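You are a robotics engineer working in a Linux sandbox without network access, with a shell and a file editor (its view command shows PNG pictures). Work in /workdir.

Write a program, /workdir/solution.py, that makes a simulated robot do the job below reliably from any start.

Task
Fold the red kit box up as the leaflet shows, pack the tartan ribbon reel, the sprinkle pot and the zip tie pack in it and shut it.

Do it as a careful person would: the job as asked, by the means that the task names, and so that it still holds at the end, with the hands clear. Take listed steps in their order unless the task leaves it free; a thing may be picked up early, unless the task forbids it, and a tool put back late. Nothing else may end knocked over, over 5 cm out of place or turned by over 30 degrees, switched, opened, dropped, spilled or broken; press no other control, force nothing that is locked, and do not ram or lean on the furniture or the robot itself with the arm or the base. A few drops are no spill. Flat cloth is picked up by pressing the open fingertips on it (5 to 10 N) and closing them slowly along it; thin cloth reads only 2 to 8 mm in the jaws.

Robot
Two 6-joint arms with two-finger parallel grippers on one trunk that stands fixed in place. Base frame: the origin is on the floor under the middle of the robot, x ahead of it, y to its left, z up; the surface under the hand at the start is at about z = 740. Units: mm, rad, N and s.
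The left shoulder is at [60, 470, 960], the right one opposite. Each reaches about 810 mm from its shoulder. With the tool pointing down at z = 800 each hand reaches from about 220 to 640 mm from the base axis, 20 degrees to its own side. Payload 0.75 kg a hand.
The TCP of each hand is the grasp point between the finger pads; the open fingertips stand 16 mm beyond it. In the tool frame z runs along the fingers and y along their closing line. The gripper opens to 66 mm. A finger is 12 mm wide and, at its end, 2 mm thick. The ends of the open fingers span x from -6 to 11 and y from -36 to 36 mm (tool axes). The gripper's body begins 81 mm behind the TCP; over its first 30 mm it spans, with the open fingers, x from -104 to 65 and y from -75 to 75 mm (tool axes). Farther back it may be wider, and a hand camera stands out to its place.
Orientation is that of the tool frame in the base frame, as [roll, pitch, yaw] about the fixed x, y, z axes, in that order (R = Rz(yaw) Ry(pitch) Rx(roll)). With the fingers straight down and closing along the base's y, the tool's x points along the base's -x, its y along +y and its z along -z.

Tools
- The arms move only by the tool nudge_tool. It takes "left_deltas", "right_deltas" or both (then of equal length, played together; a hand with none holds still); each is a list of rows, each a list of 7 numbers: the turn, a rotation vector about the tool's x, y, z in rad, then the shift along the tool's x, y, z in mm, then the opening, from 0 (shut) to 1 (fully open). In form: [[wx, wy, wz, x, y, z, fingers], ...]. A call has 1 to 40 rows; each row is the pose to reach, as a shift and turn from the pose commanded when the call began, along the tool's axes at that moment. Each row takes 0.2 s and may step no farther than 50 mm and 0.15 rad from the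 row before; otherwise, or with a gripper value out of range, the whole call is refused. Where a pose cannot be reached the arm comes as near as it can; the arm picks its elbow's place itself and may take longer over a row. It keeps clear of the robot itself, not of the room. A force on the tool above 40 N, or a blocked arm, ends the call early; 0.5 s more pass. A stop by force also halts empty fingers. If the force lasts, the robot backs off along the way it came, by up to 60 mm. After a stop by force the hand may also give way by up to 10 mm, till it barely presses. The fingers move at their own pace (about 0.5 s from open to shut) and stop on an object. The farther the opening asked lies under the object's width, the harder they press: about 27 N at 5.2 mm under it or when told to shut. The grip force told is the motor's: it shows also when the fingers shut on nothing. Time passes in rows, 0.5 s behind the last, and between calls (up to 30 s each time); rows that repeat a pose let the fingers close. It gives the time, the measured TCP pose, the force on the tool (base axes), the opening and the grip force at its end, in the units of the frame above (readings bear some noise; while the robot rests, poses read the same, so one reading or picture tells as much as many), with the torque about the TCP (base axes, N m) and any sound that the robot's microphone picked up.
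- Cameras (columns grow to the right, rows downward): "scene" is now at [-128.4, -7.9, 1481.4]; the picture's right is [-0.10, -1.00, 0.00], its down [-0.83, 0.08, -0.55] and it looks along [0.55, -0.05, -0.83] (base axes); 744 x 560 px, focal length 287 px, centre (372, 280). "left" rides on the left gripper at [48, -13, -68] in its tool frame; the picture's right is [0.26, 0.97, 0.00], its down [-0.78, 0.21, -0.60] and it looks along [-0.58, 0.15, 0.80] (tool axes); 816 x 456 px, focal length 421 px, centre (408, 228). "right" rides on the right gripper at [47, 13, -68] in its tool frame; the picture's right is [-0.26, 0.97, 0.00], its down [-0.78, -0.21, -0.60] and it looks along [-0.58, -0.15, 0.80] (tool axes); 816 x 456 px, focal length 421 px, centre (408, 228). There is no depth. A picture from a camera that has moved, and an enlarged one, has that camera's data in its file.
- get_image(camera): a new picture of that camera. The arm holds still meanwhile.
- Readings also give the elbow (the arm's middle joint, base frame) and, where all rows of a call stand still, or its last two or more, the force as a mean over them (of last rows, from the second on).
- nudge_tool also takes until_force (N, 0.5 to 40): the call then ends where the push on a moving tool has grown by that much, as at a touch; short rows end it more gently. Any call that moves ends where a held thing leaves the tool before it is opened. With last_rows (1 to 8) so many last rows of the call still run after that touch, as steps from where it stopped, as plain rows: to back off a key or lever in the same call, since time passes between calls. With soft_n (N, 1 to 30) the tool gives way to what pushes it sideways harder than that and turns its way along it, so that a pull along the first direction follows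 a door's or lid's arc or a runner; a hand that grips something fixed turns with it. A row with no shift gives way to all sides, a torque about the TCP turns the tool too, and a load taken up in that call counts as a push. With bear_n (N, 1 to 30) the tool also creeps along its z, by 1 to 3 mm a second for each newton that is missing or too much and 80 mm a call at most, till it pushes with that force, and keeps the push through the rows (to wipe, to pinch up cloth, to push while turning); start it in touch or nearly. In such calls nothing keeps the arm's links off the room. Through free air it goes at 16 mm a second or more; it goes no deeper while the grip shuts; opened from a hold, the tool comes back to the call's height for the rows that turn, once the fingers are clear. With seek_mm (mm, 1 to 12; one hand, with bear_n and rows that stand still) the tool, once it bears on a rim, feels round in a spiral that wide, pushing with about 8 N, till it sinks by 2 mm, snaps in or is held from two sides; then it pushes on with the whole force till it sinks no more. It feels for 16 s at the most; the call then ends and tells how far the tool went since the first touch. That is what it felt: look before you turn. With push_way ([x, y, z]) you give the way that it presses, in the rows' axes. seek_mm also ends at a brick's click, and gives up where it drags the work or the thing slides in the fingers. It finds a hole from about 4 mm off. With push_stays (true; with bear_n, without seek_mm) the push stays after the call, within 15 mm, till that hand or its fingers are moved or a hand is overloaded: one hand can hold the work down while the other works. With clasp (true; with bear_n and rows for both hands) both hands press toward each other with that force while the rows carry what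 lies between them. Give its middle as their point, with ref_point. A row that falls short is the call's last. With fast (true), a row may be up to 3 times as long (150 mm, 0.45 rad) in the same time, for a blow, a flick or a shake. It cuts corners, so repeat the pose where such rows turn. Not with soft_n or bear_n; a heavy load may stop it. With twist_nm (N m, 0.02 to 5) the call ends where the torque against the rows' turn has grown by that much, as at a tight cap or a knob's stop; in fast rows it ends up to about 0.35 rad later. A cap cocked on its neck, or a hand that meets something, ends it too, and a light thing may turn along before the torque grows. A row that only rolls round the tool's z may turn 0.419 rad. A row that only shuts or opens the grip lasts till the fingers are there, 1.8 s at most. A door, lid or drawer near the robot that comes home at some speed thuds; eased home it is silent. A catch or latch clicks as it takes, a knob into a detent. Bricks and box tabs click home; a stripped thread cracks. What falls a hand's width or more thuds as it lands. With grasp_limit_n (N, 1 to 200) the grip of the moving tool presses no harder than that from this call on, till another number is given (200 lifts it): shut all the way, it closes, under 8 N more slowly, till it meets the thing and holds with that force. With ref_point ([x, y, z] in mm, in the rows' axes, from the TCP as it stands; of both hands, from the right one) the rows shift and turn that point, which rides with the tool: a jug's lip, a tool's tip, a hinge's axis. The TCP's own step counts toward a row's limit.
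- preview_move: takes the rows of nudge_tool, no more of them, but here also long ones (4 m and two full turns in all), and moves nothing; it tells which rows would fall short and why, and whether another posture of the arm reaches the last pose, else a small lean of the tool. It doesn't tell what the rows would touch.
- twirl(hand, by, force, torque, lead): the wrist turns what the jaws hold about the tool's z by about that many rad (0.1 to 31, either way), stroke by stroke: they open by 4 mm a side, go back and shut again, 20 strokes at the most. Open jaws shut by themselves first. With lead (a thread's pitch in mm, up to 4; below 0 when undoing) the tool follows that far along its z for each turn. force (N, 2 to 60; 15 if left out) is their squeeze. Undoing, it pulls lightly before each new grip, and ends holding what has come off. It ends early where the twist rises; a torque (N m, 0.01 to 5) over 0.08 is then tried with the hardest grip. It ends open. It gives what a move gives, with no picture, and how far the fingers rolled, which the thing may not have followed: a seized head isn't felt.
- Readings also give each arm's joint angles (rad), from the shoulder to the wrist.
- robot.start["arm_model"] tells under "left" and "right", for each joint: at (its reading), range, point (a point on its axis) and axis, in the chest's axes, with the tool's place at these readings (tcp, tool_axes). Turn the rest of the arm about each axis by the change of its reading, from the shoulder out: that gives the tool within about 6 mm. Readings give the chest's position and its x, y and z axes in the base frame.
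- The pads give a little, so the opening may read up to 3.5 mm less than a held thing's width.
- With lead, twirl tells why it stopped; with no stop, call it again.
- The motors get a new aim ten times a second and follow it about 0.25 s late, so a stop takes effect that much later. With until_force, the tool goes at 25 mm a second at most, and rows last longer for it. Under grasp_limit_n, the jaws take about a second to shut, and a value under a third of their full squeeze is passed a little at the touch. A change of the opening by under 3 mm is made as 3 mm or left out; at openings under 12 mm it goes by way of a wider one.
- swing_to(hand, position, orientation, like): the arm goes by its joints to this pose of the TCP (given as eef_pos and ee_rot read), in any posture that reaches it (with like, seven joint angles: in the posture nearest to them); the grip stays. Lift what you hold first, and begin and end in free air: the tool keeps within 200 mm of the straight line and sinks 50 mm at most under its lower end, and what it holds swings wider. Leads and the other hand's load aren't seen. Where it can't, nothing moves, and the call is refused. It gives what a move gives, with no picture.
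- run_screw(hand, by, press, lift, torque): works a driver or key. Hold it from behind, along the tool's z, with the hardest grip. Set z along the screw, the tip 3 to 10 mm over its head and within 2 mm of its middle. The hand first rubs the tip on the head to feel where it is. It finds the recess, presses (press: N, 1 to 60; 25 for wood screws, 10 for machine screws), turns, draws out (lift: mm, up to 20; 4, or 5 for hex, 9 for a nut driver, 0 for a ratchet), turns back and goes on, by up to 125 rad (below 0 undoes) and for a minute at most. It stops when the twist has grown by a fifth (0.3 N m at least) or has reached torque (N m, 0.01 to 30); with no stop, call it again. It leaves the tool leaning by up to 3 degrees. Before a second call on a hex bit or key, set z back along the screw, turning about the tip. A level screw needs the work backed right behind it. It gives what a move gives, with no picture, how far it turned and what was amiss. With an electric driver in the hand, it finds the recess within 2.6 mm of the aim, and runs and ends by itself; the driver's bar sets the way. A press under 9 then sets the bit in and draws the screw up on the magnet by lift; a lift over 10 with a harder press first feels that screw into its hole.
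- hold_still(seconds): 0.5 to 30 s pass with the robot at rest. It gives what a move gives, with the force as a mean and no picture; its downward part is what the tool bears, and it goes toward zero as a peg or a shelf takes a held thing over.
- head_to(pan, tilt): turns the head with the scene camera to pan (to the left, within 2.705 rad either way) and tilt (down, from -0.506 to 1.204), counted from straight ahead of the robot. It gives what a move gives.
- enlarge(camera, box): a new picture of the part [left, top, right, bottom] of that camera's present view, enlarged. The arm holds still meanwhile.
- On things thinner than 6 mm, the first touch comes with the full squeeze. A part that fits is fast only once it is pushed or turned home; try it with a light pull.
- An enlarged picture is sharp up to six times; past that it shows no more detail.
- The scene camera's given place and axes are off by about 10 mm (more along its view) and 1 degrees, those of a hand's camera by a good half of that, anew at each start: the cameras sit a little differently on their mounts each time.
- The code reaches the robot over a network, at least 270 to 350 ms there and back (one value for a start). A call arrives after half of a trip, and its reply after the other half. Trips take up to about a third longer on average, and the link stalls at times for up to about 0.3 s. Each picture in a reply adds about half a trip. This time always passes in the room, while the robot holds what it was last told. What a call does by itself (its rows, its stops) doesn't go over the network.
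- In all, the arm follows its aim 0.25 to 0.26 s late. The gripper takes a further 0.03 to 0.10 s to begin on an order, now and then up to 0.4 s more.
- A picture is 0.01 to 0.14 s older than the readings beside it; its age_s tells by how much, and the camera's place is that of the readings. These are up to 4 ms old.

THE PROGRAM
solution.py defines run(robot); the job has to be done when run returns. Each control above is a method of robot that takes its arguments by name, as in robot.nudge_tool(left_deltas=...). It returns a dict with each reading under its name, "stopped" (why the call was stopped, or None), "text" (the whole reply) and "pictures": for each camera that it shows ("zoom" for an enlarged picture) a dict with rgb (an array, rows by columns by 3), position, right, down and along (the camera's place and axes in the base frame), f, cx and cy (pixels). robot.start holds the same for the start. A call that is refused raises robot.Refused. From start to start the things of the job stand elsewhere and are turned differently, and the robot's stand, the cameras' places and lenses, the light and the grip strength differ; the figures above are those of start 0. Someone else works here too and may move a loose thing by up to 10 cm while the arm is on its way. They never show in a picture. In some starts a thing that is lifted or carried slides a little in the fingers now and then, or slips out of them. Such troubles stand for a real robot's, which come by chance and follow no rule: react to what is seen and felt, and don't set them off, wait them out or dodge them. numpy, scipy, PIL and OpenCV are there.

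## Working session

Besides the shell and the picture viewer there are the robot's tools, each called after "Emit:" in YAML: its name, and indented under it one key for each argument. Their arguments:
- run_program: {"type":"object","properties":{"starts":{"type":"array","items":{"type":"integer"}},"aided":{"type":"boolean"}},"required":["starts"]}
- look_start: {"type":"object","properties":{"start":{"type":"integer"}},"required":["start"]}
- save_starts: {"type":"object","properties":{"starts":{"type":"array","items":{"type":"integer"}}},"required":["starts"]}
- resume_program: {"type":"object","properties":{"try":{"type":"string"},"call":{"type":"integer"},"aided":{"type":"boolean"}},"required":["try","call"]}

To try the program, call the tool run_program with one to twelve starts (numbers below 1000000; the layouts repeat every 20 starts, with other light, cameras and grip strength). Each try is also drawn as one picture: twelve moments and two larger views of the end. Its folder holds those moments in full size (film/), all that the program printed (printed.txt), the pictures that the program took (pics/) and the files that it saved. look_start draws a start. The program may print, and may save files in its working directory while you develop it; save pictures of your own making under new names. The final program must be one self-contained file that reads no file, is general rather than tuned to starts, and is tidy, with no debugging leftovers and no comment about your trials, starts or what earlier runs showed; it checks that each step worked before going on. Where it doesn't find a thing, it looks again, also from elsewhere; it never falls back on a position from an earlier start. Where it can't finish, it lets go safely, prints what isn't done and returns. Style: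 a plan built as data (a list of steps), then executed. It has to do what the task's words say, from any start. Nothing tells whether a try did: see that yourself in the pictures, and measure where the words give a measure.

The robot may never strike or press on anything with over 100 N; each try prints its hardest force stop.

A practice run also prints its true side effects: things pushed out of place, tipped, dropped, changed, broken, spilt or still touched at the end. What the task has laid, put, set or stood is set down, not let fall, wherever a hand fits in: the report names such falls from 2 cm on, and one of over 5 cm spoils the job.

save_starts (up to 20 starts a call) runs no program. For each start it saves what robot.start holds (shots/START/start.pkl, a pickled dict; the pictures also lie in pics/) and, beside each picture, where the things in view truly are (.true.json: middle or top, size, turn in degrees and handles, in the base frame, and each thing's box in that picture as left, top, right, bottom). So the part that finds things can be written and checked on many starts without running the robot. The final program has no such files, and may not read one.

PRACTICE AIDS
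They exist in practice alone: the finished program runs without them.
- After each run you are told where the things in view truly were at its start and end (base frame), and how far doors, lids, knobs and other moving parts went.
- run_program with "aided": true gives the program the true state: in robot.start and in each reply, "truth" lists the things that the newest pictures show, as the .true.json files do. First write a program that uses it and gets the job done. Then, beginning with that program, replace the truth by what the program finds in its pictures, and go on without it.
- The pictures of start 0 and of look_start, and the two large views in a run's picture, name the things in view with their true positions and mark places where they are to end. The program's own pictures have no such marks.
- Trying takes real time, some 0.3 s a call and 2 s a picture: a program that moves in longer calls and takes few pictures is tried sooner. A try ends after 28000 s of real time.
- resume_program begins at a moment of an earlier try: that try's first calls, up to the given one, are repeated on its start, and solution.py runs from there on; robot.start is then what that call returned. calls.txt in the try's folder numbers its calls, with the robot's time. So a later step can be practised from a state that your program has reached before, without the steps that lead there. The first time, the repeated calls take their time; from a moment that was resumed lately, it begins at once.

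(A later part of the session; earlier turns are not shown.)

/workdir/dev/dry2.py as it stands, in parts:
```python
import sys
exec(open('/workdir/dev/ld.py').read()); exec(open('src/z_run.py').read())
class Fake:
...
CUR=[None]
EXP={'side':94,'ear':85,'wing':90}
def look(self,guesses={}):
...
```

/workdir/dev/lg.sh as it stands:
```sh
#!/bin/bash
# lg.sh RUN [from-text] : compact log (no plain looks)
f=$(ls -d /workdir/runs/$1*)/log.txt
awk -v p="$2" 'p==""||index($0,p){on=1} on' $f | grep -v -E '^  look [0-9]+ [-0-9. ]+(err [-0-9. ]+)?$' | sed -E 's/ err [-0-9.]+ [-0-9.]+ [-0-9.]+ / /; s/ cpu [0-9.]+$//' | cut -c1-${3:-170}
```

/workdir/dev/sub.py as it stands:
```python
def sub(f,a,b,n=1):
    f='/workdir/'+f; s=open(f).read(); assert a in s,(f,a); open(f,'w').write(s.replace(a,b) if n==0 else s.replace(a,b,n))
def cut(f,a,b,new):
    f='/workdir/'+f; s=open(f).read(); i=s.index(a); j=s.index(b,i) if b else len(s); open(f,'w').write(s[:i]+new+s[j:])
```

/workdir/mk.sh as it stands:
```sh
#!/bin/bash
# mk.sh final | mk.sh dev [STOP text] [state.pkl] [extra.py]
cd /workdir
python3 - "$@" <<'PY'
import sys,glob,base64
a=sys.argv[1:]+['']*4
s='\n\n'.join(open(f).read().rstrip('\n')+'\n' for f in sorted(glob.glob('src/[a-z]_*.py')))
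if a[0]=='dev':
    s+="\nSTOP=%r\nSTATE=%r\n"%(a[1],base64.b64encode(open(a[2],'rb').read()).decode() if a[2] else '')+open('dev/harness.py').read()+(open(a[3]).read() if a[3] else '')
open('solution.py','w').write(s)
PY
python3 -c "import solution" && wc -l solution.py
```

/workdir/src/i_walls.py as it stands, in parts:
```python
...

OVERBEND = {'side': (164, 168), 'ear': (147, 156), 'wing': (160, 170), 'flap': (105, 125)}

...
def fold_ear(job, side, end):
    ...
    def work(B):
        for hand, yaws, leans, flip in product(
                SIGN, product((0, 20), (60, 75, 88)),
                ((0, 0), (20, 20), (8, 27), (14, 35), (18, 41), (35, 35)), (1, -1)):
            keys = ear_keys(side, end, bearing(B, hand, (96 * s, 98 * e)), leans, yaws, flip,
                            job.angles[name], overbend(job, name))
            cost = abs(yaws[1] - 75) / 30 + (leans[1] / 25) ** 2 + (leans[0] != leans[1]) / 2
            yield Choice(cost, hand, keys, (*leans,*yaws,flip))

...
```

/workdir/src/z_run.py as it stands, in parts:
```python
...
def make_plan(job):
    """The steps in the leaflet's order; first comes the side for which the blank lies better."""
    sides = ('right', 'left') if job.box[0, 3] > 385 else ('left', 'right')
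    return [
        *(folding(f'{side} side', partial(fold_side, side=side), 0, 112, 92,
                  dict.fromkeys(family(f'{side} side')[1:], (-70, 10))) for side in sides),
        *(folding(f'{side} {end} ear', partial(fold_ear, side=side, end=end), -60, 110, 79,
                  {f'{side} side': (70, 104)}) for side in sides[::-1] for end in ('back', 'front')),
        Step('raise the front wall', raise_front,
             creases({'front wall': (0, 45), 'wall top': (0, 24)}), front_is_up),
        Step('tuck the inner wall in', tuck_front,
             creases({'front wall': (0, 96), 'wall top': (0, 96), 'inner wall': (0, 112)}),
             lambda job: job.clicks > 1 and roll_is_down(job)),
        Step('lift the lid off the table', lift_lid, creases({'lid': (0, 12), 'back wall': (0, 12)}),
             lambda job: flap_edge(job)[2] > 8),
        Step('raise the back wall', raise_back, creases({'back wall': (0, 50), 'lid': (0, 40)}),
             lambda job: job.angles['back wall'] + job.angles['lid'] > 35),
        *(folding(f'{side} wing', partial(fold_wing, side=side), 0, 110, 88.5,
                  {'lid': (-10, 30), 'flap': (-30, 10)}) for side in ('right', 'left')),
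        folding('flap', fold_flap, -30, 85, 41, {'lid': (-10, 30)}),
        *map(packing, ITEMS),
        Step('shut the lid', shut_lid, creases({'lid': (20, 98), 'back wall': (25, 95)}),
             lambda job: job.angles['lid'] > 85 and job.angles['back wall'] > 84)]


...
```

```bash
cd /workdir && bash dev/lg.sh 077_start79 "FOLD THE RIGHT WING" 200 | head -70; for s in 67 70 71 73 75 76 77 78; do echo $s; bash dev/lg.sh 077_start$s "FOLD THE RIGHT WING" 200 | grep -E "rw=|lw=|f=|l=|SHUT" | cut -c1-110 | tr '\n' ';'; echo; done
```

```text
FOLD THE RIGHT WING try 0 call 318 t 803
  plan 318 r 0.1 None l 3.3 (30,-40)
  look 322 379 -126 177.2 wt?82/89 iw?98/90 l=17/31
  look 328 379 -126 177.3 wt?82/89 iw?98/90 l=8/6 f?0/-19 rw?0/90
  look 330 379 -126 177.2 wt?82/89 iw?98/90 l=8/6 f=-24/-19 rw=90/90
FOLD THE LEFT WING try 0 call 330 t 853
  plan 330 r 0.9 None l 3.3 (30,-40)
  look 334 379 -126 177.3 wt?82/89 iw?98/90 f=-24/-19
  look 340 379 -126 177.2 wt?82/89 iw?98/90 l=-5/-9 f=-22/-19 lw=90/89
FOLD THE FLAP try 0 call 340 t 901
  plan 340 r 0.1 None l 3.3 (30,-40)
  look 344 379 -127 177.1 wt?82/89 iw?98/90
  look 348 379 -127 177.1 wt?82/89 iw?98/90 l=-2/-1 f=53/51
PACK THE TARTAN RIBBON REEL try 0 call 348 t 929
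  slide 348 379 -127 177.1 -> 320 -118 180.0 ['l(55,-30)', 'r(0,65)']
  look 352 379 -127 177.1 wt?82/89 iw?98/90
  look 356 333 -119 178.8 wt?82/89 iw?98/90
  look 358 322 -119 179.3 wt?82/89 iw?98/90
  plan 359 l 2.1 None l 1.3 (-32,24)
  spot 363 tartan 373 74 0.0 merit 0.86 err -2.2 -0.5 yaw 0 tilt 0
  look 367 321 -118 179.7 wt=82/89 iw?98/90
  look 371 322 -120 179.6 wt=82/89 iw?98/90
  spot 372 tartan 355 -143 0.0 merit 0.98 err -1.4 -2.5 yaw 0 tilt 0
PACK THE SPRINKLE POT try 0 call 372 t 998
  plan 372 l 1.1 None l 1.5 (-28,-40)
  spot 375 sprink 434 93 0.0 merit 0.56 err -0.2 -0.7 yaw 0 tilt 0
  look 377 322 -120 179.6 wt=82/89 iw?98/90
  spot 378 sprink 431 92 0.0 merit 1.00 err -3.4 -1.9 yaw 0 tilt 0
PACK THE SPRINKLE POT try 1 call 378 t 1009
  plan 378 l 1.1 None l 1.5 (-28,-40)
  spot 381 sprink 433 97 0.0 merit 0.97 err -1.4 2.6 yaw 0 tilt 0
  look 385 322 -120 179.6 wt?82/89 iw?98/90
  look 389 322 -120 179.6 wt=82/89 iw?98/90
  spot 390 sprink 348 -82 0.0 merit 0.97 err -2.1 -1.7 yaw 0 tilt 0
PACK THE ZIP TIE PACK try 0 call 390 t 1042
  plan 390 l 2.2 None l 2.8 (41,0)
  spot 393 zip ti 542 85 93.0 merit 0.75 err -2.1 3.4 yaw 1 tilt 0
  look 399 322 -120 179.5 wt=82/89 iw?98/90
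  look 403 322 -120 179.7 wt=82/89 iw?98/90
  spot 404 zip ti 280 -120 89.8 merit 0.84 err -1.1 -0.2 yaw 1 tilt 0
SHUT THE LID try 0 call 404 t 1077
  plan 404 r 1.8 None l 0.5 -90
  look 406 322 -120 179.6 wt=82/89 iw?98/90
  look 409 322 -120 179.6 wt=82/89 iw?98/90
   # 412 ['stopped in row 19 (right hand): the force on the tool passed its limit at 40 N (the readings are from after the stop); the commanded pose is now the measured one']
  !! 412 Trying to shut the lid: a move ended early (stopped in row 19 (right hand): the force on the tool passed its limit at 40 N (the readings are from after the stop); the commanded pose is now th
  look 419 324 -104 178.8 wt=82/90 iw?98/89 bw=41/41 l=18/17
SHUT THE LID try 1 call 419 t 1123
  plan 419 r 1.9 None l 0.5 -90
  look 421 324 -104 178.8 wt?82/90 iw?98/89
  look 424 324 -104 178.8 wt?82/90 iw?98/89
   # 427 ['stopped in row 11 (right hand): the force on the tool passed its limit at 43 N (the readings are from after the stop); the commanded pose is now the measured one']
  !! 427 Trying to shut the lid: a move ended early (stopped in row 11 (right hand): the force on the tool passed its limit at 43 N (the readings are from after the stop); the commanded pose is now th
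  look 434 325 -89 177.8 wt=82/90 iw?98/89 bw=38/38 l=17/17
SHUT THE LID try 2 call 434 t 1168
  plan 434 r 2.0 None l 0.4 -90
  look 436 325 -89 177.8 wt?82/90 iw?98/89
  look 439 325 -89 177.8 wt?82/90 iw?98/89
   # 442 ['stopped in row 11 (right hand): the force on the tool passed its limit at 40 N (the readings are from after the stop); the commanded pose is now the measured one']
  !! 442 Trying to shut the lid: a move ended early (stopped in row 11 (right hand): the force on the tool passed its limit at 40 N (the readings are from after the stop); the commanded pose is now th
  look 449 337 -78 178.1 wt=82/91 iw?98/88 bw=41/41 l=19/18 lw=90/85
SHUT THE LID try 3 call 449 t 1213
  plan 449 r 1.7 None l 0.4 -90
  look 451 337 -77 178.1 wt?82/91 iw?98/88 lw=90/85
  look 454 337 -78 178.1 wt?82/91 iw?98/88 lw=90/85
   # 457 ['stopped in row 11 (right hand): the force on the tool passed its limit at 40 N (the readings are from after the stop); the commanded pose is now the measured one']
  !! 457 Trying to shut the lid: a move ended early (stopped in row 11 (right hand): the force on the tool passed its limit at 40 N (the readings are from after the stop); the commanded pose is now th
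  look 464 342 -62 176.6 wt=82/91 iw?98/88 bw=38/38 l=18/18 lw=90/83
SHUT THE LID try 4 call 464 t 1258
  plan 464 r 1.8 None l 0.3 -90
67
  look 272 383 -86 179.9 iw?98/92 l=21/39;  look 275 383 -86 179.9 iw?98/92 l=21/39;  look 281 383 -86 180.0 iw?98/92 l=14/8 f=-23/-21 rw=91/90;  look 285 383 -86 180.1 iw?98/92 l=14/8;  look 291 383 -85 180.1 iw?98/92 l=12/5 f=-25/-21 lw=90/89;  look 295 383 -85 180.1 iw?98/92 l=12/5;  look 299 382 -85 179.9 iw?98/92 l=13/16 f=53/50;SHUT THE LID try 0 call 349 t 1020;  look 358 338 -69 182.8 iw?98/92 l=63/62 lbe?85/92;  look 368 340 -68 181.5 iw?98/93 bw=90/88 l=94/94;
70
  look 269 380 -80 180.7 wt?82/88 iw?98/92 l=18/31;  look 272 380 -80 180.7 wt?82/88 iw?98/92 l=18/31;  look 278 380 -80 181.1 wt=82/88 iw?98/92 l=12/4 f=-22/-21 rw=91/90;  look 282 380 -80 181.1 wt?82/88 iw?98/92 l=12/4;  look 288 379 -80 181.2 wt=82/88 iw?98/92 l=11/4 f=-24/-21 lw=90/90;  look 292 380 -80 181.2 wt=82/88 iw?98/92 l=11/4;  look 296 379 -80 181.2 wt=82/88 iw?98/92 l=12/11 f=52/51;SHUT THE LID try 0 call 348 t 1019;  look 357 337 -68 183.3 wt?82/89 iw?98/90 l=63/62 lbe?85/90;  look 368 339 -67 181.7 wt=82/90 iw?98/89 bw=90/88 l=96/94;
71
  look 263 363 -91 179.7 wt=82/89 iw?98/90 l=13/6 f?0/-21 rw?0/89;  look 265 363 -91 179.7 wt=82/89 iw?98/90 l=13/6 f=-25/-21 rw=91/89;  look 269 362 -91 179.7 wt?82/89 iw?98/90 l=13/6;  look 275 363 -91 179.8 wt=82/89 iw?98/90 l=11/3 f=-25/-21 lw=90/90;  look 279 362 -91 179.8 wt?82/89 iw?98/90 l=11/3;  look 283 362 -92 179.6 wt=82/89 iw?98/90 l=11/11 f=53/50;SHUT THE LID try 0 call 322 t 949;  look 334 361 -90 179.9 wt?82/89 iw?98/90 l=67/67 lbe?85/90;  look 344 363 -89 179.7 wt=82/89 iw?98/90 bw=90/88 l=94/94;
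73
  look 308 381 -77 180.7 l=9/2 f=-21/-20 rw?0/90;  look 310 381 -77 180.8 l=9/2 f=-23/-20 rw=91/90;  look 314 380 -77 180.9 l=9/2;  look 320 381 -77 181.0 l=1/-4 f=-23/-20 lw=90/90;  look 328 379 -77 180.7 l=2/4 f=53/50;SHUT THE LID try 0 call 379 t 1102;  look 388 338 -69 183.2 l=62/62 lbe?86/92;  look 398 341 -67 181.8 bw=90/88 l=96/94;
75
  look 279 363 -91 181.7 wt=82/90 iw?98/89 l=16/32;  look 282 363 -91 181.7 wt?82/90 iw?98/89 l=16/32;  look 288 363 -92 182.1 wt?82/90 iw?98/89 l=6/0 f=-23/-20 rw?0/90;  look 290 364 -92 182.0 wt?82/90 iw?98/89 l=6/0 f=-24/-20 rw=90/90;  look 294 363 -92 181.9 wt?82/90 iw?98/89 l=6/0;  look 300 363 -92 182.2 wt?82/90 iw?98/89 l=-4/-7 f=-22/-20 lw=90/89;  look 308 364 -93 182.0 wt?82/90 iw?98/89 l=-2/-0 f=54/51;SHUT THE LID try 0 call 346 t 1014;  look 355 363 -93 182.3 wt?82/90 iw?98/89 l=69/68;  look 365 365 -90 182.2 wt?82/90 iw?98/90 bw=90/88 l=93/94;
76
  look 276 373 -79 179.7 wt=82/90 iw?98/90 l=20/39;  look 279 373 -79 179.7 wt=82/90 iw?98/90 l=20/39;  look 285 374 -79 180.0 wt=82/90 iw?98/90 l=16/8 f?0/-21 rw=91/89;  look 289 374 -79 180.0 wt=82/90 iw?98/90 l=16/8 f?0/-21;  look 295 374 -78 180.2 wt=82/90 iw?98/90 l=13/7 f=-25/-21 lw=90/90;  look 299 374 -78 180.2 wt=82/90 iw?98/90 l=13/7;  look 303 373 -79 180.0 wt=82/90 iw?98/90 l=15/15 f=51/50;SHUT THE LID try 0 call 354 t 1010;  look 363 337 -72 181.8 wt=82/90 iw?98/90 l=68/67;  look 373 338 -69 182.1 wt=82/89 iw?98/90 bw=89/88 l=96/94;
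77
  look 296 363 -92 178.8 wt=82/89 iw?98/90 l=18/33;  look 299 363 -92 178.8 wt=82/89 iw?98/90 l=18/33;  look 305 364 -93 179.4 wt=82/89 iw?98/90 l=9/1 f=-20/-19 rw?0/90;  look 307 364 -92 179.4 wt=82/89 iw?98/90 l=9/1 f=-23/-19 rw=91/90;  look 311 363 -92 179.4 wt=82/89 iw?98/90 l=9/1;  look 317 363 -92 179.6 wt=82/89 iw?98/90 l=4/-2 f=-23/-19 lw=90/90;  look 321 364 -93 179.6 wt=82/89 iw?98/90 l=4/-2;  look 325 364 -93 179.3 wt=82/89 iw?98/90 l=5/5 f=53/51;SHUT THE LID try 0 call 368 t 1072;  look 377 364 -93 179.7 wt?82/89 iw?98/90 l=68/67;  look 387 364 -93 179.5 wt=82/89 iw?98/91 bw=90/88 l=93/94;
78
  look 299 393 -98 178.7 wt=82/90 iw?98/89 l=21/40;  look 302 394 -99 178.8 wt?82/90 iw?98/89 l=21/40;  look 308 394 -99 178.9 wt?82/90 iw?98/89 l=15/11 f=-22/-21 rw=91/90;  look 318 393 -100 178.9 wt?82/90 iw?98/89 l=11/4 f=-24/-21 lw=90/89;  look 322 394 -100 178.8 wt?82/90 iw?98/89 l=11/4;  look 326 393 -100 178.7 wt?82/90 iw?98/89 l=13/15 f=52/50;SHUT THE LID try 0 call 379 t 1100;  look 388 341 -70 181.7 wt?82/90 iw?98/89 l=68/67 lbe?84/90;  look 398 341 -70 181.7 wt=82/90 iw?98/90 bw=90/88 l=94/94 lbe?84/89;
```

```bash
cd /workdir && awk '/FOLD THE RIGHT WING/,/FOLD THE FLAP/' runs/077_start79/detail.txt | cut -c1-220; awk '/SHUT THE LID try 0/,/SHUT THE LID try 1/' runs/077_start79/detail.txt | cut -c1-220; cat src/d_sight.py
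```

```text
FOLD THE RIGHT WING try 0 call 318 t 803
  plan 318 r 0.1 None l 3.3 (30,-40) cpu 0.1
319 nudg t806 | l7 at 29 -35 28 short -0 1 2 push 0 0 0 F -5 5 -6 gap 60 grip 0.1
320 nudg t807 | l1 at 32 -34 25 short -2 -1 -1 push 0 0 0 F -1 2 4 gap 60 grip 0.0
321 nudg t809 | l7 at 32 -35 4 short -2 -0 1 push 0 0 -19 F -1 1 22 gap 60 grip 0.4
  look 322 379 -126 177.2 err -1.2 6.6 0.2 wt?82/89 iw?98/90 l=17/31
323 nudg t812 | l0 at 31 -37 4 short -2 -0 1 push 0 0 -19 F -1 0 24 gap 60 grip 0.5 | r9 at 130 279 183 short -1 1 0 push 0 0 0 F -7 3 0 gap 44 grip 0.0
324 nudg t822 | l0 at 31 -37 4 short -2 -0 1 push 0 0 -19 F 0 1 22 gap 60 grip 0.3 | r40 at 101 224 164 short -12 19 48 push 0 0 0 F 6 -1 -4 gap 2 grip 33.5
325 nudg t831 | l0 at 31 -37 4 short -2 -0 1 push 0 0 -19 F -0 1 23 gap 60 grip 0.0 | r40 at 67 243 151 short 22 0 60 push 0 0 0 F 10 2 1 gap 4 grip 33.3
326 nudg t839 | l0 at 31 -37 4 short -2 -0 1 push 0 0 -19 F -3 6 22 gap 60 grip 0.0 | r40 at 66 243 152 short 22 0 60 push 0 0 0 F 7 3 0 gap 4 grip 33.0
327 nudg t847 | l0 at 31 -37 4 short -2 -0 1 push 0 0 -19 F -2 5 22 gap 60 grip 0.1 | r32 at 89 243 212 short -0 -1 -1 push 0 0 0 F -2 -2 -6 gap 24 grip 0.0
  look 328 379 -126 177.3 err -1.5 0.4 0.3 wt?82/89 iw?98/90 l=8/6 f?0/-19 rw?0/90
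329 nudg t853 | l0 at 31 -37 4 short -2 -0 1 push 0 0 -19 F -2 4 22 gap 60 grip 0.0 | r21 at 31 436 244 short -1 -0 0 push 0 0 0 F 7 -3 -4 gap 24 grip 0.2
  look 330 379 -126 177.2 err -1.4 -0.0 0.3 wt?82/89 iw?98/90 l=8/6 f=-24/-19 rw=90/90
FOLD THE LEFT WING try 0 call 330 t 853
  plan 330 r 0.9 None l 3.3 (30,-40) cpu 0.1
331 nudg t856 | l7 at 31 -39 26 short -3 1 4 push 0 0 0 F -5 7 -5 gap 60 grip 0.0
332 nudg t857 | l1 at 29 -35 24 short 0 -1 -0 push 0 0 0 F 8 -13 4 gap 60 grip 0.1
333 nudg t859 | l7 at 30 -35 4 short -1 -1 1 push 0 0 -19 F -5 8 21 gap 60 grip 0.1
  look 334 379 -126 177.3 err -1.6 -0.1 0.2 wt?82/89 iw?98/90 f=-24/-19
335 nudg t866 | l0 at 30 -35 4 short -1 -1 1 push 0 0 -19 F -3 4 21 gap 60 grip 0.1 | r29 at -130 300 162 short -0 -0 -0 push 0 0 0 F 11 -3 1 gap 44 grip 0.0
336 nudg t876 | l0 at 30 -35 4 short -1 -1 1 push 0 0 -19 F -2 2 21 gap 60 grip 0.1 | r40 at -71 249 145 short -18 19 51 push 0 0 0 F -10 -1 -3 gap 2 grip 33.1
337 nudg t885 | l0 at 31 -35 4 short -1 -1 1 push 0 0 -19 F 0 -0 22 gap 60 grip 0.0 | r40 at -66 261 134 short -23 7 62 push 0 0 0 F -2 1 3 gap 4 grip 33.1
338 nudg t894 | l0 at 31 -35 4 short -2 -1 1 push 0 0 -19 F 2 -4 22 gap 60 grip 0.0 | r40 at -65 261 134 short -24 7 62 push 0 0 0 F -2 2 2 gap 4 grip 32.9
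339 nudg t901 | l0 at 30 -35 4 short -1 -1 1 push 0 0 -19 F 1 -3 22 gap 60 grip 0.1 | r31 at -88 267 196 short -1 0 -1 push 0 0 0 F -2 -0 -7 gap 24 grip 0.0
  look 340 379 -126 177.2 err -1.7 -1.0 0.2 wt?82/89 iw?98/90 l=-5/-9 f=-22/-19 lw=90/89
FOLD THE FLAP try 0 call 340 t 901
SHUT THE LID try 0 call 404 t 1077
  plan 404 r 1.8 None l 0.5 -90 cpu 0.1
405 nudg t1084 | l17 at 0 -95 77 short -0 1 -1 push 0 0 0 F 5 -7 3 gap 40 grip 0.0
  look 406 322 -120 179.6 err -1.6 -0.7 0.0 wt=82/89 iw?98/90
407 nudg t1085 | l1 at -0 -94 77 short 0 -0 -1 push 0 0 0 F 5 -7 2 gap 40 grip 0.0
408 nudg t1088 | l7 at 2 -95 56 short -2 0 2 push 0 0 -15 F -5 6 15 gap 40 grip 0.2
  look 409 322 -120 179.6 err -1.6 -0.9 0.0 wt=82/89 iw?98/90
410 nudg t1093 | l0 at 2 -95 56 short -2 0 2 push 0 0 -15 F -3 4 16 gap 40 grip 0.6 | r19 at 3 311 84 short -3 0 1 push 0 0 0 F -1 2 4 gap 0 grip 25.9
411 nudg t1102 | l0 at 2 -95 56 short -2 1 2 push 0 0 -15 F -1 2 17 gap 40 grip 0.1 | r40 at 1 81 158 short -1 -35 -83 push -0 -1 -3 F -2 3 4 gap 0 grip 25.9
   # 412 ['stopped in row 19 (right hand): the force on the tool passed its limit at 40 N (the readings are from after the stop); the commanded pose is now the measured one']
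412 nudg t1106 | l0 at -1 -98 57 short 1 3 1 push 0 0 -15 F 0 -1 1 gap 40 grip 0.0 | r24 at -7 59 99 short 7 -13 -24 push -0 -1 -3 F -2 -0 1 gap 0 grip 0.5
  !! 412 Trying to shut the lid: a move ended early (stopped in row 19 (right hand): the force on the tool passed its limit at 40 N (the readings are from after the stop); the commanded pose is now the measured one).
413 nudg t1109 | l11 at -10 -120 121 short 9 -7 -30 push 0 0 0 F -5 8 -5 gap 66 grip 0.1
414 nudg t1112 | r9 at -5 88 138 short -1 0 -4 push 0 0 0 F -7 -4 -6 gap 66 grip 0.0
415 nudg t1116 | l18 at 2 -600 247 short -4 0 -3 push 0 0 0 F -9 1 1 gap 66 grip 0.0
416 swin t1117 | l0 at 3 -602 248 short -6 2 -4 push 0 0 0 F 7 0 -5 gap 66 grip 0.1
417 nudg t1122 | r18 at -10 439 249 short 1 1 -4 push 0 0 0 F -2 -0 -6 gap 66 grip 0.1
418 swin t1123 | r0 at -9 442 249 short 0 -2 -5 push 0 0 0 F -3 2 -0 gap 66 grip 0.1
  look 419 324 -104 178.8 err -1.3 -0.3 -0.0 wt=82/90 iw?98/89 bw=41/41 l=18/17
SHUT THE LID try 1 call 419 t 1123
# ---------------------------------------------------------------------------- seeing the box

RIMS = rim_samples(5.0)
BORDERS = {name: np.linspace(c, np.roll(c, -1, 0), 10, axis=1).reshape(-1, 3)
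           for name, c in CORNERS.items()}
Edges = namedtuple('Edges', 'panel point pixel normal tan mask')
Fit = namedtuple('Fit', 'camera angles seen share score')


def camera_pose(picture):
    axes = np.array([picture['right'], picture['down'], picture['along']]).T
    return pose(Rotation.from_matrix(axes).as_matrix(), picture['position'])


def sample(image, pixels):
    at = (pixels - 0.5).astype(np.float32)
    return cv2.remap(image, at[..., 0], at[..., 1], cv2.INTER_LINEAR,
                     borderMode=cv2.BORDER_REPLICATE)


def disc(size):
    return cv2.getStructuringElement(cv2.MORPH_ELLIPSE, (size, size))


def peaks(strength, good, reach):
    """For each row, the offset from its middle of the best good peak, and whether it has one."""
    offsets = np.arange(strength.shape[1]) - strength.shape[1] // 2
    merit = np.where(good, strength / (1 + (2 * offsets / reach) ** 2), 0)[:, 1:-1]
    merit *= (strength[:, 1:-1] >= strength[:, :-2]) & (strength[:, 1:-1] >= strength[:, 2:])
    rows, k = np.arange(len(merit)), merit.argmax(1) + 1
    a, b, c = (strength[rows, k + d] for d in (-1, 0, 1))
    return offsets[k] + np.clip((a - c) / np.minimum(a - 2 * b + c, -1e-6) / 2, -1, 1), \
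        merit[rows, k - 1] > 0


class View:
    """A picture, with how red each pixel is and where the robot's dark parts hide the scene."""

    def __init__(self, picture, black=0):
        self.f, self.centre = picture['f'], np.array([picture['cx'], picture['cy']])
        self.camera = camera_pose(picture)
        self.rgb = cv2.GaussianBlur(picture['rgb'].astype(np.float32), (0, 0), 0.7)
        self.size = np.array(self.rgb.shape[1::-1])
        red, green, _ = cv2.split(self.rgb)
        self.chroma = red - green
        glare = 1 + 0.6 * np.clip((red - 215) / 40, 0, 1)
        self.red = np.minimum(glare * self.chroma / (red + green + 20), 0.42)
        grey = (self.red < 0.24) & (self.red > -0.1)
        dark = self.rgb.max(2) < np.where(grey, np.where(self.near_platform(), 120, 80), black)
        dark = cv2.morphologyEx(np.uint8(dark), cv2.MORPH_OPEN, disc(7))
        self.hidden = np.float32(cv2.dilate(dark, disc(9)))
        self.card = np.clip((self.red - 0.26) / 0.08, -1, 1) * (1 - self.hidden)

    def project(self, camera, points):
        d = (points - camera[:3, 3]) @ camera[:3, :3]
        return self.centre + self.f * d[..., :2] / np.maximum(d[..., 2:], 1)

    def cast(self, camera, pixels, z):
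        """Where the rays through pixels meet the level z."""
        d = (np.asarray(pixels, float) - self.centre) / self.f @ camera[:3, :2].T + camera[:3, 2]
        return camera[:3, 3] + d * (z - camera[2, 3]) / d[..., 2:]

    def near_platform(self):
        """Which pixels may show the robot's own platform."""
        pixels, eye = np.indices(self.size).T, self.camera[:3, 3]
        hits = np.array([self.cast(self.camera, pixels, z[2]) for z in PLATFORM[1:]])
        ahead = (hits - eye) @ self.camera[:3, 2] > 0
        return (ahead & (hits[..., 0] < PLATFORM.high[0] + 20)).any(0)

    def inside(self, pixels, border=3):
        return ((pixels > border) & (pixels < self.size - border)).all(-1)

    def edges(self, camera, angles):
        """Where the box, seen from this pose in its frame, shows red against something else."""
        F, eye = places(angles), camera[:3, 3]
        eyes = np.einsum('kji,kj->ki', F[:, :3, :3], eye - F[:, :3, 3])
        face = np.where(eyes[:, 2] > CARD / 2, CARD, 0)
        mask = np.zeros(self.size[::-1], np.uint8)
        for name, T, z in zip(NAMES, F, face):
            border = apply(T, BORDERS[name] + z * UP)
            border = border[(border - eye) @ camera[:3, 2] > 10]
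            if len(border):
                cv2.fillPoly(mask, [np.int32((self.project(camera, border) - 0.5) * 8)], 1, shift=3)

        k, point, way, cut = RIMS
        out = np.cross(way, UP)
        near, far = point + face[k, None] * UP, point + (CARD - face[k, None]) * UP
        local = np.array([near, far, near + way, near + out])
        world = np.einsum('nij,mnj->mni', F[k, :3, :3], local) + F[k, :3, 3]
        at, behind, ahead, beside = self.project(camera, world)
        rays = (world[0] - eye) @ F[:, :3, :3]
        hit = (CARD / 2 - eyes[:, 2:]) / (rays[..., 2] + 1e-9)
        spots = eyes[:, None, :2] + hit[..., None] * rays[..., :2]
        within = (spots @ HULLS[:, :, :2].transpose(0, 2, 1) + HULLS[:, None, :, 2] < 1).all(2)
        within &= (hit > 0) & (hit < 1 - 2 / norm(world[0] - eye))
        within[k, np.arange(len(k))] = False
        seen = ~within.any(0) & self.inside(at) & ((world[0] - eye) @ camera[:3, 2] > 30)

        normal = unit((ahead - at)[:, ::-1] * (1, -1))
        band = cut & (((eyes[k] - near) * out).sum(1) > 0)
        normal *= np.sign(((beside - at + band[:, None] * (behind - at)) * normal).sum(1))[:, None]
        width = band * ((behind - at) * normal).sum(1)
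        band &= (width > 1.2) & ((world[3] - world[0])[:, 2] > 0.45)
        blurred = np.where(band | (width <= 0), 0, 1.5 / np.maximum(width, 2.5))[:, None]
        near, at = near + blurred * (far - near), at + blurred * (behind - at)

        def covered(pixels):
            column, row = np.clip(pixels, 0, self.size - 1).astype(int).T
            return mask[row, column] > 0

        first = seen & covered(at - 2.5 * normal) & (band | ~covered(at + 2.5 * normal))
        second = seen & band & covered(behind + 2.5 * normal)
        return Edges(np.r_[k[first], k[second]], np.r_[near[first], far[second]],
                     np.r_[at[first], behind[second]], np.r_[normal[first], -normal[second]],
                     np.r_[band[first], band[second]], mask)

    def profiles(self, edges, reach):
        """Across each edge: how sharply red falls off, where that can be card, and if in sight."""
        offsets = np.arange(-reach - 3, reach + 3.5)
        pixels = edges.pixel[:, None] + offsets[:, None] * edges.normal[:, None]
        red, hidden = sample(self.red, pixels), sample(self.hidden, pixels)[:, 2:-2] > 0.5
        hidden |= ~self.inside(pixels[:, 2:-2])
        level = np.where(edges.tan[:, None], red, sample(self.chroma, pixels))
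        fall, inner = level[:, 1:-3] - level[:, 3:-1], level[:, :-4]
        outer = np.minimum(level[:, 3:-1], level[:, 4:]) / np.where(edges.tan, .72, .55)[:, None]
        good = (red[:, :-4] > 0.28) & (fall > inner / 8) & (outer < inner) & ~hidden
        return fall, good, ~hidden[:, reach + 1]

    def match(self, edges, reach):
        """The edges that have a partner in the picture, moved to the partner's pixel."""
        if not len(edges.panel):
            return edges
        offset, found = peaks(*self.profiles(edges, reach)[:2], reach)
        edges = edges._replace(pixel=edges.pixel + offset[:, None] * edges.normal)
        return Edges(*(column[found] for column in edges[:-1]), edges.mask)

    def judge(self, camera, angles, reach=2):
        """How well a guess explains the picture, and the share of its edges that are there."""
        edges = self.edges(camera, angles)
        if not len(edges.panel):
            return -np.inf, 0
        _, good, shown = self.profiles(edges, reach)
        found = (good[:, 1:-1].any(1) & shown).sum()
        area = cv2.mean(self.card, edges.mask)[0] * cv2.countNonZero(edges.mask)
        scale = self.f / norm(camera[:3, 3])
        return found - 0.45 * shown.sum() + area / (60 * scale ** 2), found / max(shown.sum(), 40)

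    def refine(self, camera, angles, slack, hinge_slack, reaches):
        """Fits the camera's pose in the box frame and the creases to the picture's edges.

        slack says how far the box may turn (rad) and shift, hinge_slack how far a crease may.
        """
        prior = np.r_[slack, np.radians(np.ones(len(HINGES)) * hinge_slack) + 1e-6]
        total, doubt, angles = np.zeros(len(prior)), prior, dict(angles)
        for reach in reaches:
            found = self.match(self.edges(camera, angles), reach)
            if len(found.panel) < 12:
                break
            F = places(angles)
            P = np.einsum('nij,nj->ni', F[found.panel, :3, :3], found.point) + F[found.panel, :3, 3]
            d = (P - camera[:3, 3]) @ camera[:3, :3]
            slope = np.c_[found.normal, -(found.normal * d[:, :2]).sum(1) / d[:, 2]]
            slope = self.f * slope / d[:, 2:] @ camera[:3, :3].T
            J = [np.cross(P, slope), slope]
            for j, name in enumerate(HINGES):
                lever = P - apply(F[j + 1], PANELS[name].hinge)
                axis = F[j + 1, :3, :3] @ cross(PANELS[name].way, UP)
                J.append((np.cross(lever, slope) @ axis * CARRIED[found.panel, j])[:, None])
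            J = np.hstack(J) * prior
            error = ((found.pixel - self.project(camera, P)) * found.normal).sum(1)
            step = np.zeros(len(prior))
            for width in np.geomspace(reach, max(reach / 5, 0.7), 6):
                weighted = J.T / (1 + ((error - J @ step) / width) ** 2) ** 2 / (2 * width) ** 2
                covariance = np.linalg.inv(weighted @ J + np.eye(len(prior)))
                step = covariance @ (weighted @ error - total)
            total, doubt = total + step, np.sqrt(np.diag(covariance)) * prior
            camera = inv(twist(step[:6] * prior[:6])) @ camera
            for name, change in zip(HINGES, np.degrees(step[6:] * prior[6:])):
                angles[name] += change
        score, share = self.judge(camera, angles)
        edges = self.edges(camera, angles)
        support = CARRIED[self.match(edges, 2).panel].sum(0) / (CARRIED[edges.panel].sum(0) + 4)
        seen = {name for name, d, s in zip(HINGES, np.degrees(doubt[6:]), support)
                if d < 3 and s > 0.35}
        return Fit(camera, angles, seen, share, score)


SLIDING = np.array([.001, .001, .05, 12, 12, .3])
PLAN_X, PLAN_Y = np.mgrid[40:860:5.0, -880:640:5.0]


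def plan_view(view, image):
    """An image laid out on the table's plane, on the grid PLAN_X, PLAN_Y."""
    pixels = view.project(view.camera, np.dstack([PLAN_X, PLAN_Y, np.full_like(PLAN_X, TABLE)]))
    return sample(image, pixels) * view.inside(pixels)


def follow(view, camera, angles, guesses):
    """Fits the box to a view; guesses gives the range in which to look for some creases."""
    slack = np.array([15 if name in guesses else 0.7 for name in HINGES])
    fit = view.refine(camera, angles, SLIDING, 0.7, (24, 12, 6, 3))
    for name, (low, high) in guesses.items():
        step = 1.2 if name in BACK[:2] else 3
        tries = [{**fit.angles, name: a} for a in np.arange(low, high + step, step)]
        best = max(tries, key=lambda guess: view.judge(fit.camera, guess, 3)[0])
        fit = view.refine(fit.camera, best, SLIDING, slack, (8, 4))
    return view.refine(fit.camera, fit.angles, SLIDING, slack, (6, 3, 3))


def search(view, angles, near, yaws):
    """The likeliest places of the box on the whole table; near is where it last was."""
    seen, found = np.float32(plan_view(view, view.card)), []
    for yaw in yaws:
        B, shape = on_table(*near, yaw), np.zeros((181, 181), np.uint8)
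        for name, F in zip(NAMES, places(angles)):
            pixels = view.project(view.camera, apply(B @ F, CORNERS[name]))
            cells = (view.cast(view.camera, pixels, TABLE)[:, :2] - near) / 5 + 90
            cv2.fillPoly(shape, [np.int32(cells[:, ::-1] * 8)], 1, shift=3)
        template = np.float32(shape * 2.0 - cv2.dilate(shape, disc(7)))
        scores = cv2.matchTemplate(np.pad(seen, 90), template, cv2.TM_CCORR)
        cell = np.unravel_index(scores.argmax(), scores.shape)
        found.append((scores[cell], PLAN_X[cell], PLAN_Y[cell], yaw))
    return [on_table(*spot[1:]) for spot in sorted(found, reverse=True)[:3]]
```

```bash
cd /workdir && python3 - <<'E'
exec(open('dev/sub.py').read())
sub('src/i_walls.py',"(*leans,*yaws,flip))","None)")
sub('src/i_walls.py',"'wing': (160, 170)","'wing': (169, 176)")
sub('src/z_run.py',"0, 110, 88.5,","0, 110, 92,")
E
sed -i "s/'wing':90/'wing':94/" dev/dry2.py
./mk.sh dev "" runs/077_start79/state_318.pkl
```

```text
2302 solution.py
```

Emit:
resume_program:
  try: "077_start79"
  call: 318
  aided: true

```text
start 79: the program ran to its end; ended at 1174 s after 113 calls; force stops 1, the hardest at 40 N; side effects: none; picture: runs/080_start79/film.png
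truly, at the start (base frame, mm): red kit box middle [439.0, -287.0, 741.0], turned 179.0 degrees; tartan ribbon reel middle [375.0, 73.0, 756.0], turned -87.0 degrees; red kit box inside top [439.0, -289.0, 743.0], turned 179.0 degrees; sprinkle pot middle [460.0, 77.0, 757.0], turned -87.0 degrees; zip tie pack middle [544.0, 81.0, 754.0], turned -87.0 degrees; trims tray middle [465.0, 77.0, 746.0], turned -87.0 degrees; red kit box inner wall middle [444.0, -102.0, 741.0], turned to 0.0 degrees (shut 90.0, open 0.0); red kit box wall top middle [443.0, -131.0, 741.0], turned to -0.0 degrees (shut 90.0, open 0.0); red kit box back wall middle [436.0, -414.0, 741.0], turned to -0.0 degrees (shut 90.0, open 0.0); red kit box right front ear middle [320.0, -156.0, 741.0], turned to -0.0 degrees (shut 90.0, open 0.0); red kit box right back ear middle [314.0, -411.0, 741.0], turned to 0.0 degrees (shut 90.0, open 0.0); red kit box right side middle [317.0, -284.0, 741.0], turned to 0.0 degrees (shut 90.0, open 0.0); red kit box front wall middle [442.0, -160.0, 741.0], turned to -0.0 degrees (shut 90.0, open 0.0); red kit box left back ear middle [558.0, -417.0, 741.0], turned to 0.0 degrees (shut 90.0, open 0.0); red kit box left side middle [561.0, -290.0, 741.0], turned to 0.0 degrees (shut 90.0, open 0.0); red kit box lid middle [433.0, -536.0, 741.0], turned to 0.0 degrees (shut 90.0, open 0.0)
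truly, at the end (base frame, mm): red kit box middle [325.0, -115.0, 741.0], turned 180.0 degrees; zip tie pack middle [282.0, -116.0, 753.0], turned -90.0 degrees; towel middle [530.0, 284.0, 761.0], its own corners [[664.0, 298.0, 742.0], [591.0, 345.0, 741.0], [395.0, 219.0, 763.0], [520.0, 298.0, 783.0]], 21% lying open; red kit box back wall middle [325.0, -217.0, 767.0], turned to 87.6 degrees (shut 90.0, open 0.0); red kit box right back ear middle [257.0, -213.0, 767.0], turned to 89.5 degrees (shut 90.0, open 0.0); red t-shirt middle [575.0, -853.0, 772.0], its own corners (two of the hem, then the upper outer ends) [[570.0, -774.0, 741.0], [578.0, -846.0, 741.0], [476.0, -902.0, 741.0], [652.0, -798.0, 741.0]], the middle of its top edge [552.0, -937.0, 745.0], 21% lying open
truly, parts that move: red kit box inner wall turns from 90 (shut) to 0 (open) degrees: 0 at the start, -1.6 to 109.9 on the way, 90.7 at the end; red kit box wall top turns from 90 (shut) to 0 (open) degrees: -0 at the start, -0.1 to 96.8 on the way, 88.6 at the end; red kit box back wall turns from 90 (shut) to 0 (open) degrees: -0 at the start, -0.1 to 90.6 on the way, 87.6 at the end; red kit box right front ear turns from 90 (shut) to 0 (open) degrees: -0 at the start, -56.6 to 107.3 on the way, 89.6 at the end; red kit box right back ear turns from 90 (shut) to 0 (open) degrees: 0 at the start, -57.1 to 117.4 on the way, 89.5 at the end; red kit box right side turns from 90 (shut) to 0 (open) degrees: 0 at the start, 0 to 155.5 on the way, 89.9 at the end; red kit box front wall turns from 90 (shut) to 0 (open) degrees: -0 at the start, -0 to 90.5 on the way, 89.5 at the end; red kit box left back ear turns from 90 (shut) to 0 (open) degrees: 0 at the start, -78.8 to 153.3 on the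 way, 89.5 at the end
```

```bash
cd /workdir && bash dev/lg.sh 080_start79 "" 200 | head -70; awk '/SHUT THE LID try 0/,/END/' runs/080_start79/detail.txt | cut -c1-220
```

```text
FOLD THE RIGHT WING try 0 call 318 t 803
  plan 318 r 0.1 None l 3.3 (30,-40)
  look 322 379 -125 177.0 wt?82/89 iw?98/90 l=17/31
  look 328 379 -126 177.6 wt?82/89 iw?98/90 l=-2/-9 f=-11/-1 rw?0/91
  look 330 379 -126 177.6 wt?82/89 iw?98/90 l=-1/-9 f=-10/-1 rw=91/91
FOLD THE RIGHT WING try 1 call 330 t 852
  plan 330 r 0.0 None l 3.3 (30,-40)
  look 334 379 -126 177.6 wt?82/89 iw?98/90 l=-1/-9 f=-10/-1
  look 340 378 -127 177.0 wt?82/89 iw?98/90 l=-4/-6 f=-22/-19 rw=92/91
FOLD THE LEFT WING try 0 call 340 t 893
  plan 340 r 1.9 None l 3.3 (30,-40)
  look 344 378 -127 176.9 wt?82/89 iw?98/90
  look 350 378 -126 177.1 wt?82/89 iw?98/90 l=-6/-7 f=-8/-1 lw=92/91
FOLD THE FLAP try 0 call 350 t 939
  plan 350 r 0.1 None l 3.3 (30,-40)
  look 354 378 -128 177.0 wt?82/89 iw?98/90 f=-8/-1
  look 358 378 -127 176.9 wt?82/89 iw?98/90 l=-4/-3 f=53/51
PACK THE TARTAN RIBBON REEL try 0 call 358 t 965
  slide 358 378 -127 176.9 -> 320 -118 180.0 ['l(55,-30)', 'r(0,65)']
  look 362 378 -128 176.9 wt?82/89 iw?98/90
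  look 366 332 -119 178.6 wt?82/89 iw?98/90
  look 368 323 -119 179.2 wt?82/89 iw?98/90
  plan 369 l 2.1 None l 1.3 (-32,24)
  spot 373 tartan 373 74 0.0 merit 0.87 err -2.0 -0.5 yaw 0 tilt 0
  look 377 322 -118 179.7 wt=82/89 iw?98/90
  look 381 322 -120 179.7 wt=82/89 iw?98/90
  spot 382 tartan 354 -142 0.0 merit 0.99 err -1.6 -2.0 yaw 0 tilt 0
PACK THE SPRINKLE POT try 0 call 382 t 1033
  plan 382 l 1.1 None l 1.5 (-28,-40)
  spot 385 sprink 434 93 0.0 merit 0.59 err -0.2 -0.9 yaw 0 tilt 0
  look 387 322 -120 179.6 wt=82/89 iw?98/90
  spot 388 sprink 430 92 0.0 merit 1.00 err -3.8 -1.9 yaw 0 tilt 0
PACK THE SPRINKLE POT try 1 call 388 t 1044
  plan 388 l 1.1 None l 1.5 (-28,-40)
  spot 391 sprink 432 97 0.0 merit 0.98 err -1.6 2.6 yaw 0 tilt 0
  look 395 322 -119 179.6 wt?82/89 iw?98/90
  look 399 322 -120 179.6 wt=82/89 iw?98/90
  spot 400 sprink 347 -80 0.0 merit 0.98 err -1.9 -1.2 yaw 0 tilt 0
PACK THE ZIP TIE PACK try 0 call 400 t 1077
  plan 400 l 2.2 None l 3.1 (41,0)
  spot 403 zip ti 542 86 93.0 merit 0.75 err -1.9 3.7 yaw 1 tilt 0
  look 407 322 -120 179.6 wt=82/89 iw?98/90
  look 411 322 -120 179.7 wt=82/89 iw?98/90
  spot 412 zip ti 281 -121 88.9 merit 0.87 err -0.9 -1.1 yaw -0 tilt 0
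SHUT THE LID try 0 call 412 t 1112
  plan 412 r 1.8 None l 0.5 -90
  look 414 322 -120 179.7 wt=82/89 iw?98/90
  look 417 322 -120 179.7 wt=82/89 iw?98/90
  look 421 322 -118 180.0 wt?82/89 iw?98/90 l=67/66
  look 431 323 -117 180.1 wt=82/89 iw?98/91 bw=89/88 l=93/94
END 431 t 1174
SHUT THE LID try 0 call 412 t 1112
  plan 412 r 1.8 None l 0.5 -90 cpu 0.0
413 nudg t1118 | l17 at 1 -95 77 short -1 0 -0 push 0 0 0 F 4 -7 4 gap 40 grip 0.1
  look 414 322 -120 179.7 err -1.9 -0.7 0.1 wt=82/89 iw?98/90
415 nudg t1119 | l1 at 1 -94 77 short -1 -0 -1 push 0 0 0 F 3 -7 4 gap 40 grip 0.1
416 nudg t1121 | l7 at 2 -95 56 short -2 -0 2 push 0 0 -15 F -5 6 15 gap 40 grip 0.2
  look 417 322 -120 179.7 err -1.9 -0.7 0.1 wt=82/89 iw?98/90
418 nudg t1127 | l0 at 2 -95 56 short -2 0 2 push 0 0 -15 F -3 4 17 gap 40 grip 0.3 | r19 at 3 312 80 short -3 0 1 push 0 0 0 F 0 2 4 gap 0 grip 26.4
419 nudg t1136 | l0 at 2 -95 56 short -2 1 2 push 0 0 -15 F -2 3 17 gap 40 grip 0.7 | r40 at 1 81 158 short -1 -35 -82 push -0 -1 -3 F -2 2 5 gap 0 grip 26.1
420 nudg t1141 | l0 at 2 -96 56 short -2 1 2 push 0 0 -15 F -1 -0 19 gap 40 grip 0.2 | r24 at -0 46 78 short 0 -0 -3 push -0 -1 -3 F 12 14 18 gap 0 grip 26.4
  look 421 322 -118 180.0 err -2.2 0.1 0.3 wt?82/89 iw?98/90 l=67/66
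422 nudg t1145 | l14 at 0 -125 76 short -0 1 0 push 0 0 0 F 6 -8 2 gap 40 grip 0.0 | r0 at -0 47 74 short 0 1 1 push -0 -1 -3 F 3 4 5 gap 0 grip 25.5
423 nudg t1149 | l13 at 1 -89 56 short -1 1 2 push -0 6 0 F 6 -14 -0 gap 40 grip 0.2 | r13 at -0 47 75 short 0 -1 -0 push -0 -2 -8 F 5 9 14 gap 0 grip 25.8
424 nudg t1151 | l0 at 2 -88 53 short -2 0 5 push -0 6 0 F 4 -13 -2 gap 40 grip 0.1 | r9 at -2 41 67 short 2 1 -6 push -0 -1 -12 F 8 10 26 gap 0 grip 26.2
425 nudg t1156 | l20 at 4 -77 49 short -4 3 8 push 0 0 -20 F -6 6 20 gap 40 grip 0.0 | r0 at 1 43 56 short -1 -1 5 push -0 -1 -12 F -1 1 8 gap 0 grip 26.3
426 nudg t1158 | l0 at 4 -77 49 short -4 3 8 push 0 0 -20 F -4 6 21 gap 40 grip 0.0 | r5 at -0 41 87 short 0 1 -1 push 0 0 0 F 1 -0 -7 gap 0 grip 25.8
427 nudg t1160 | l7 at 1 -73 81 short -1 -1 1 push 0 0 0 F 0 -1 -6 gap 40 grip 0.1
428 nudg t1165 | r18 at -5 443 246 short 0 -1 -1 push 0 0 0 F -2 0 -4 gap 0 grip 25.9
429 nudg t1170 | l23 at -5 -598 245 short -0 -0 -0 push 0 0 0 F -9 1 0 gap 40 grip 0.1
430 hold t1174
  look 431 323 -117 180.1 err -1.7 -2.6 0.1 wt=82/89 iw?98/91 bw=89/88 l=93/94
END 431 t 1174 cpu 13
```

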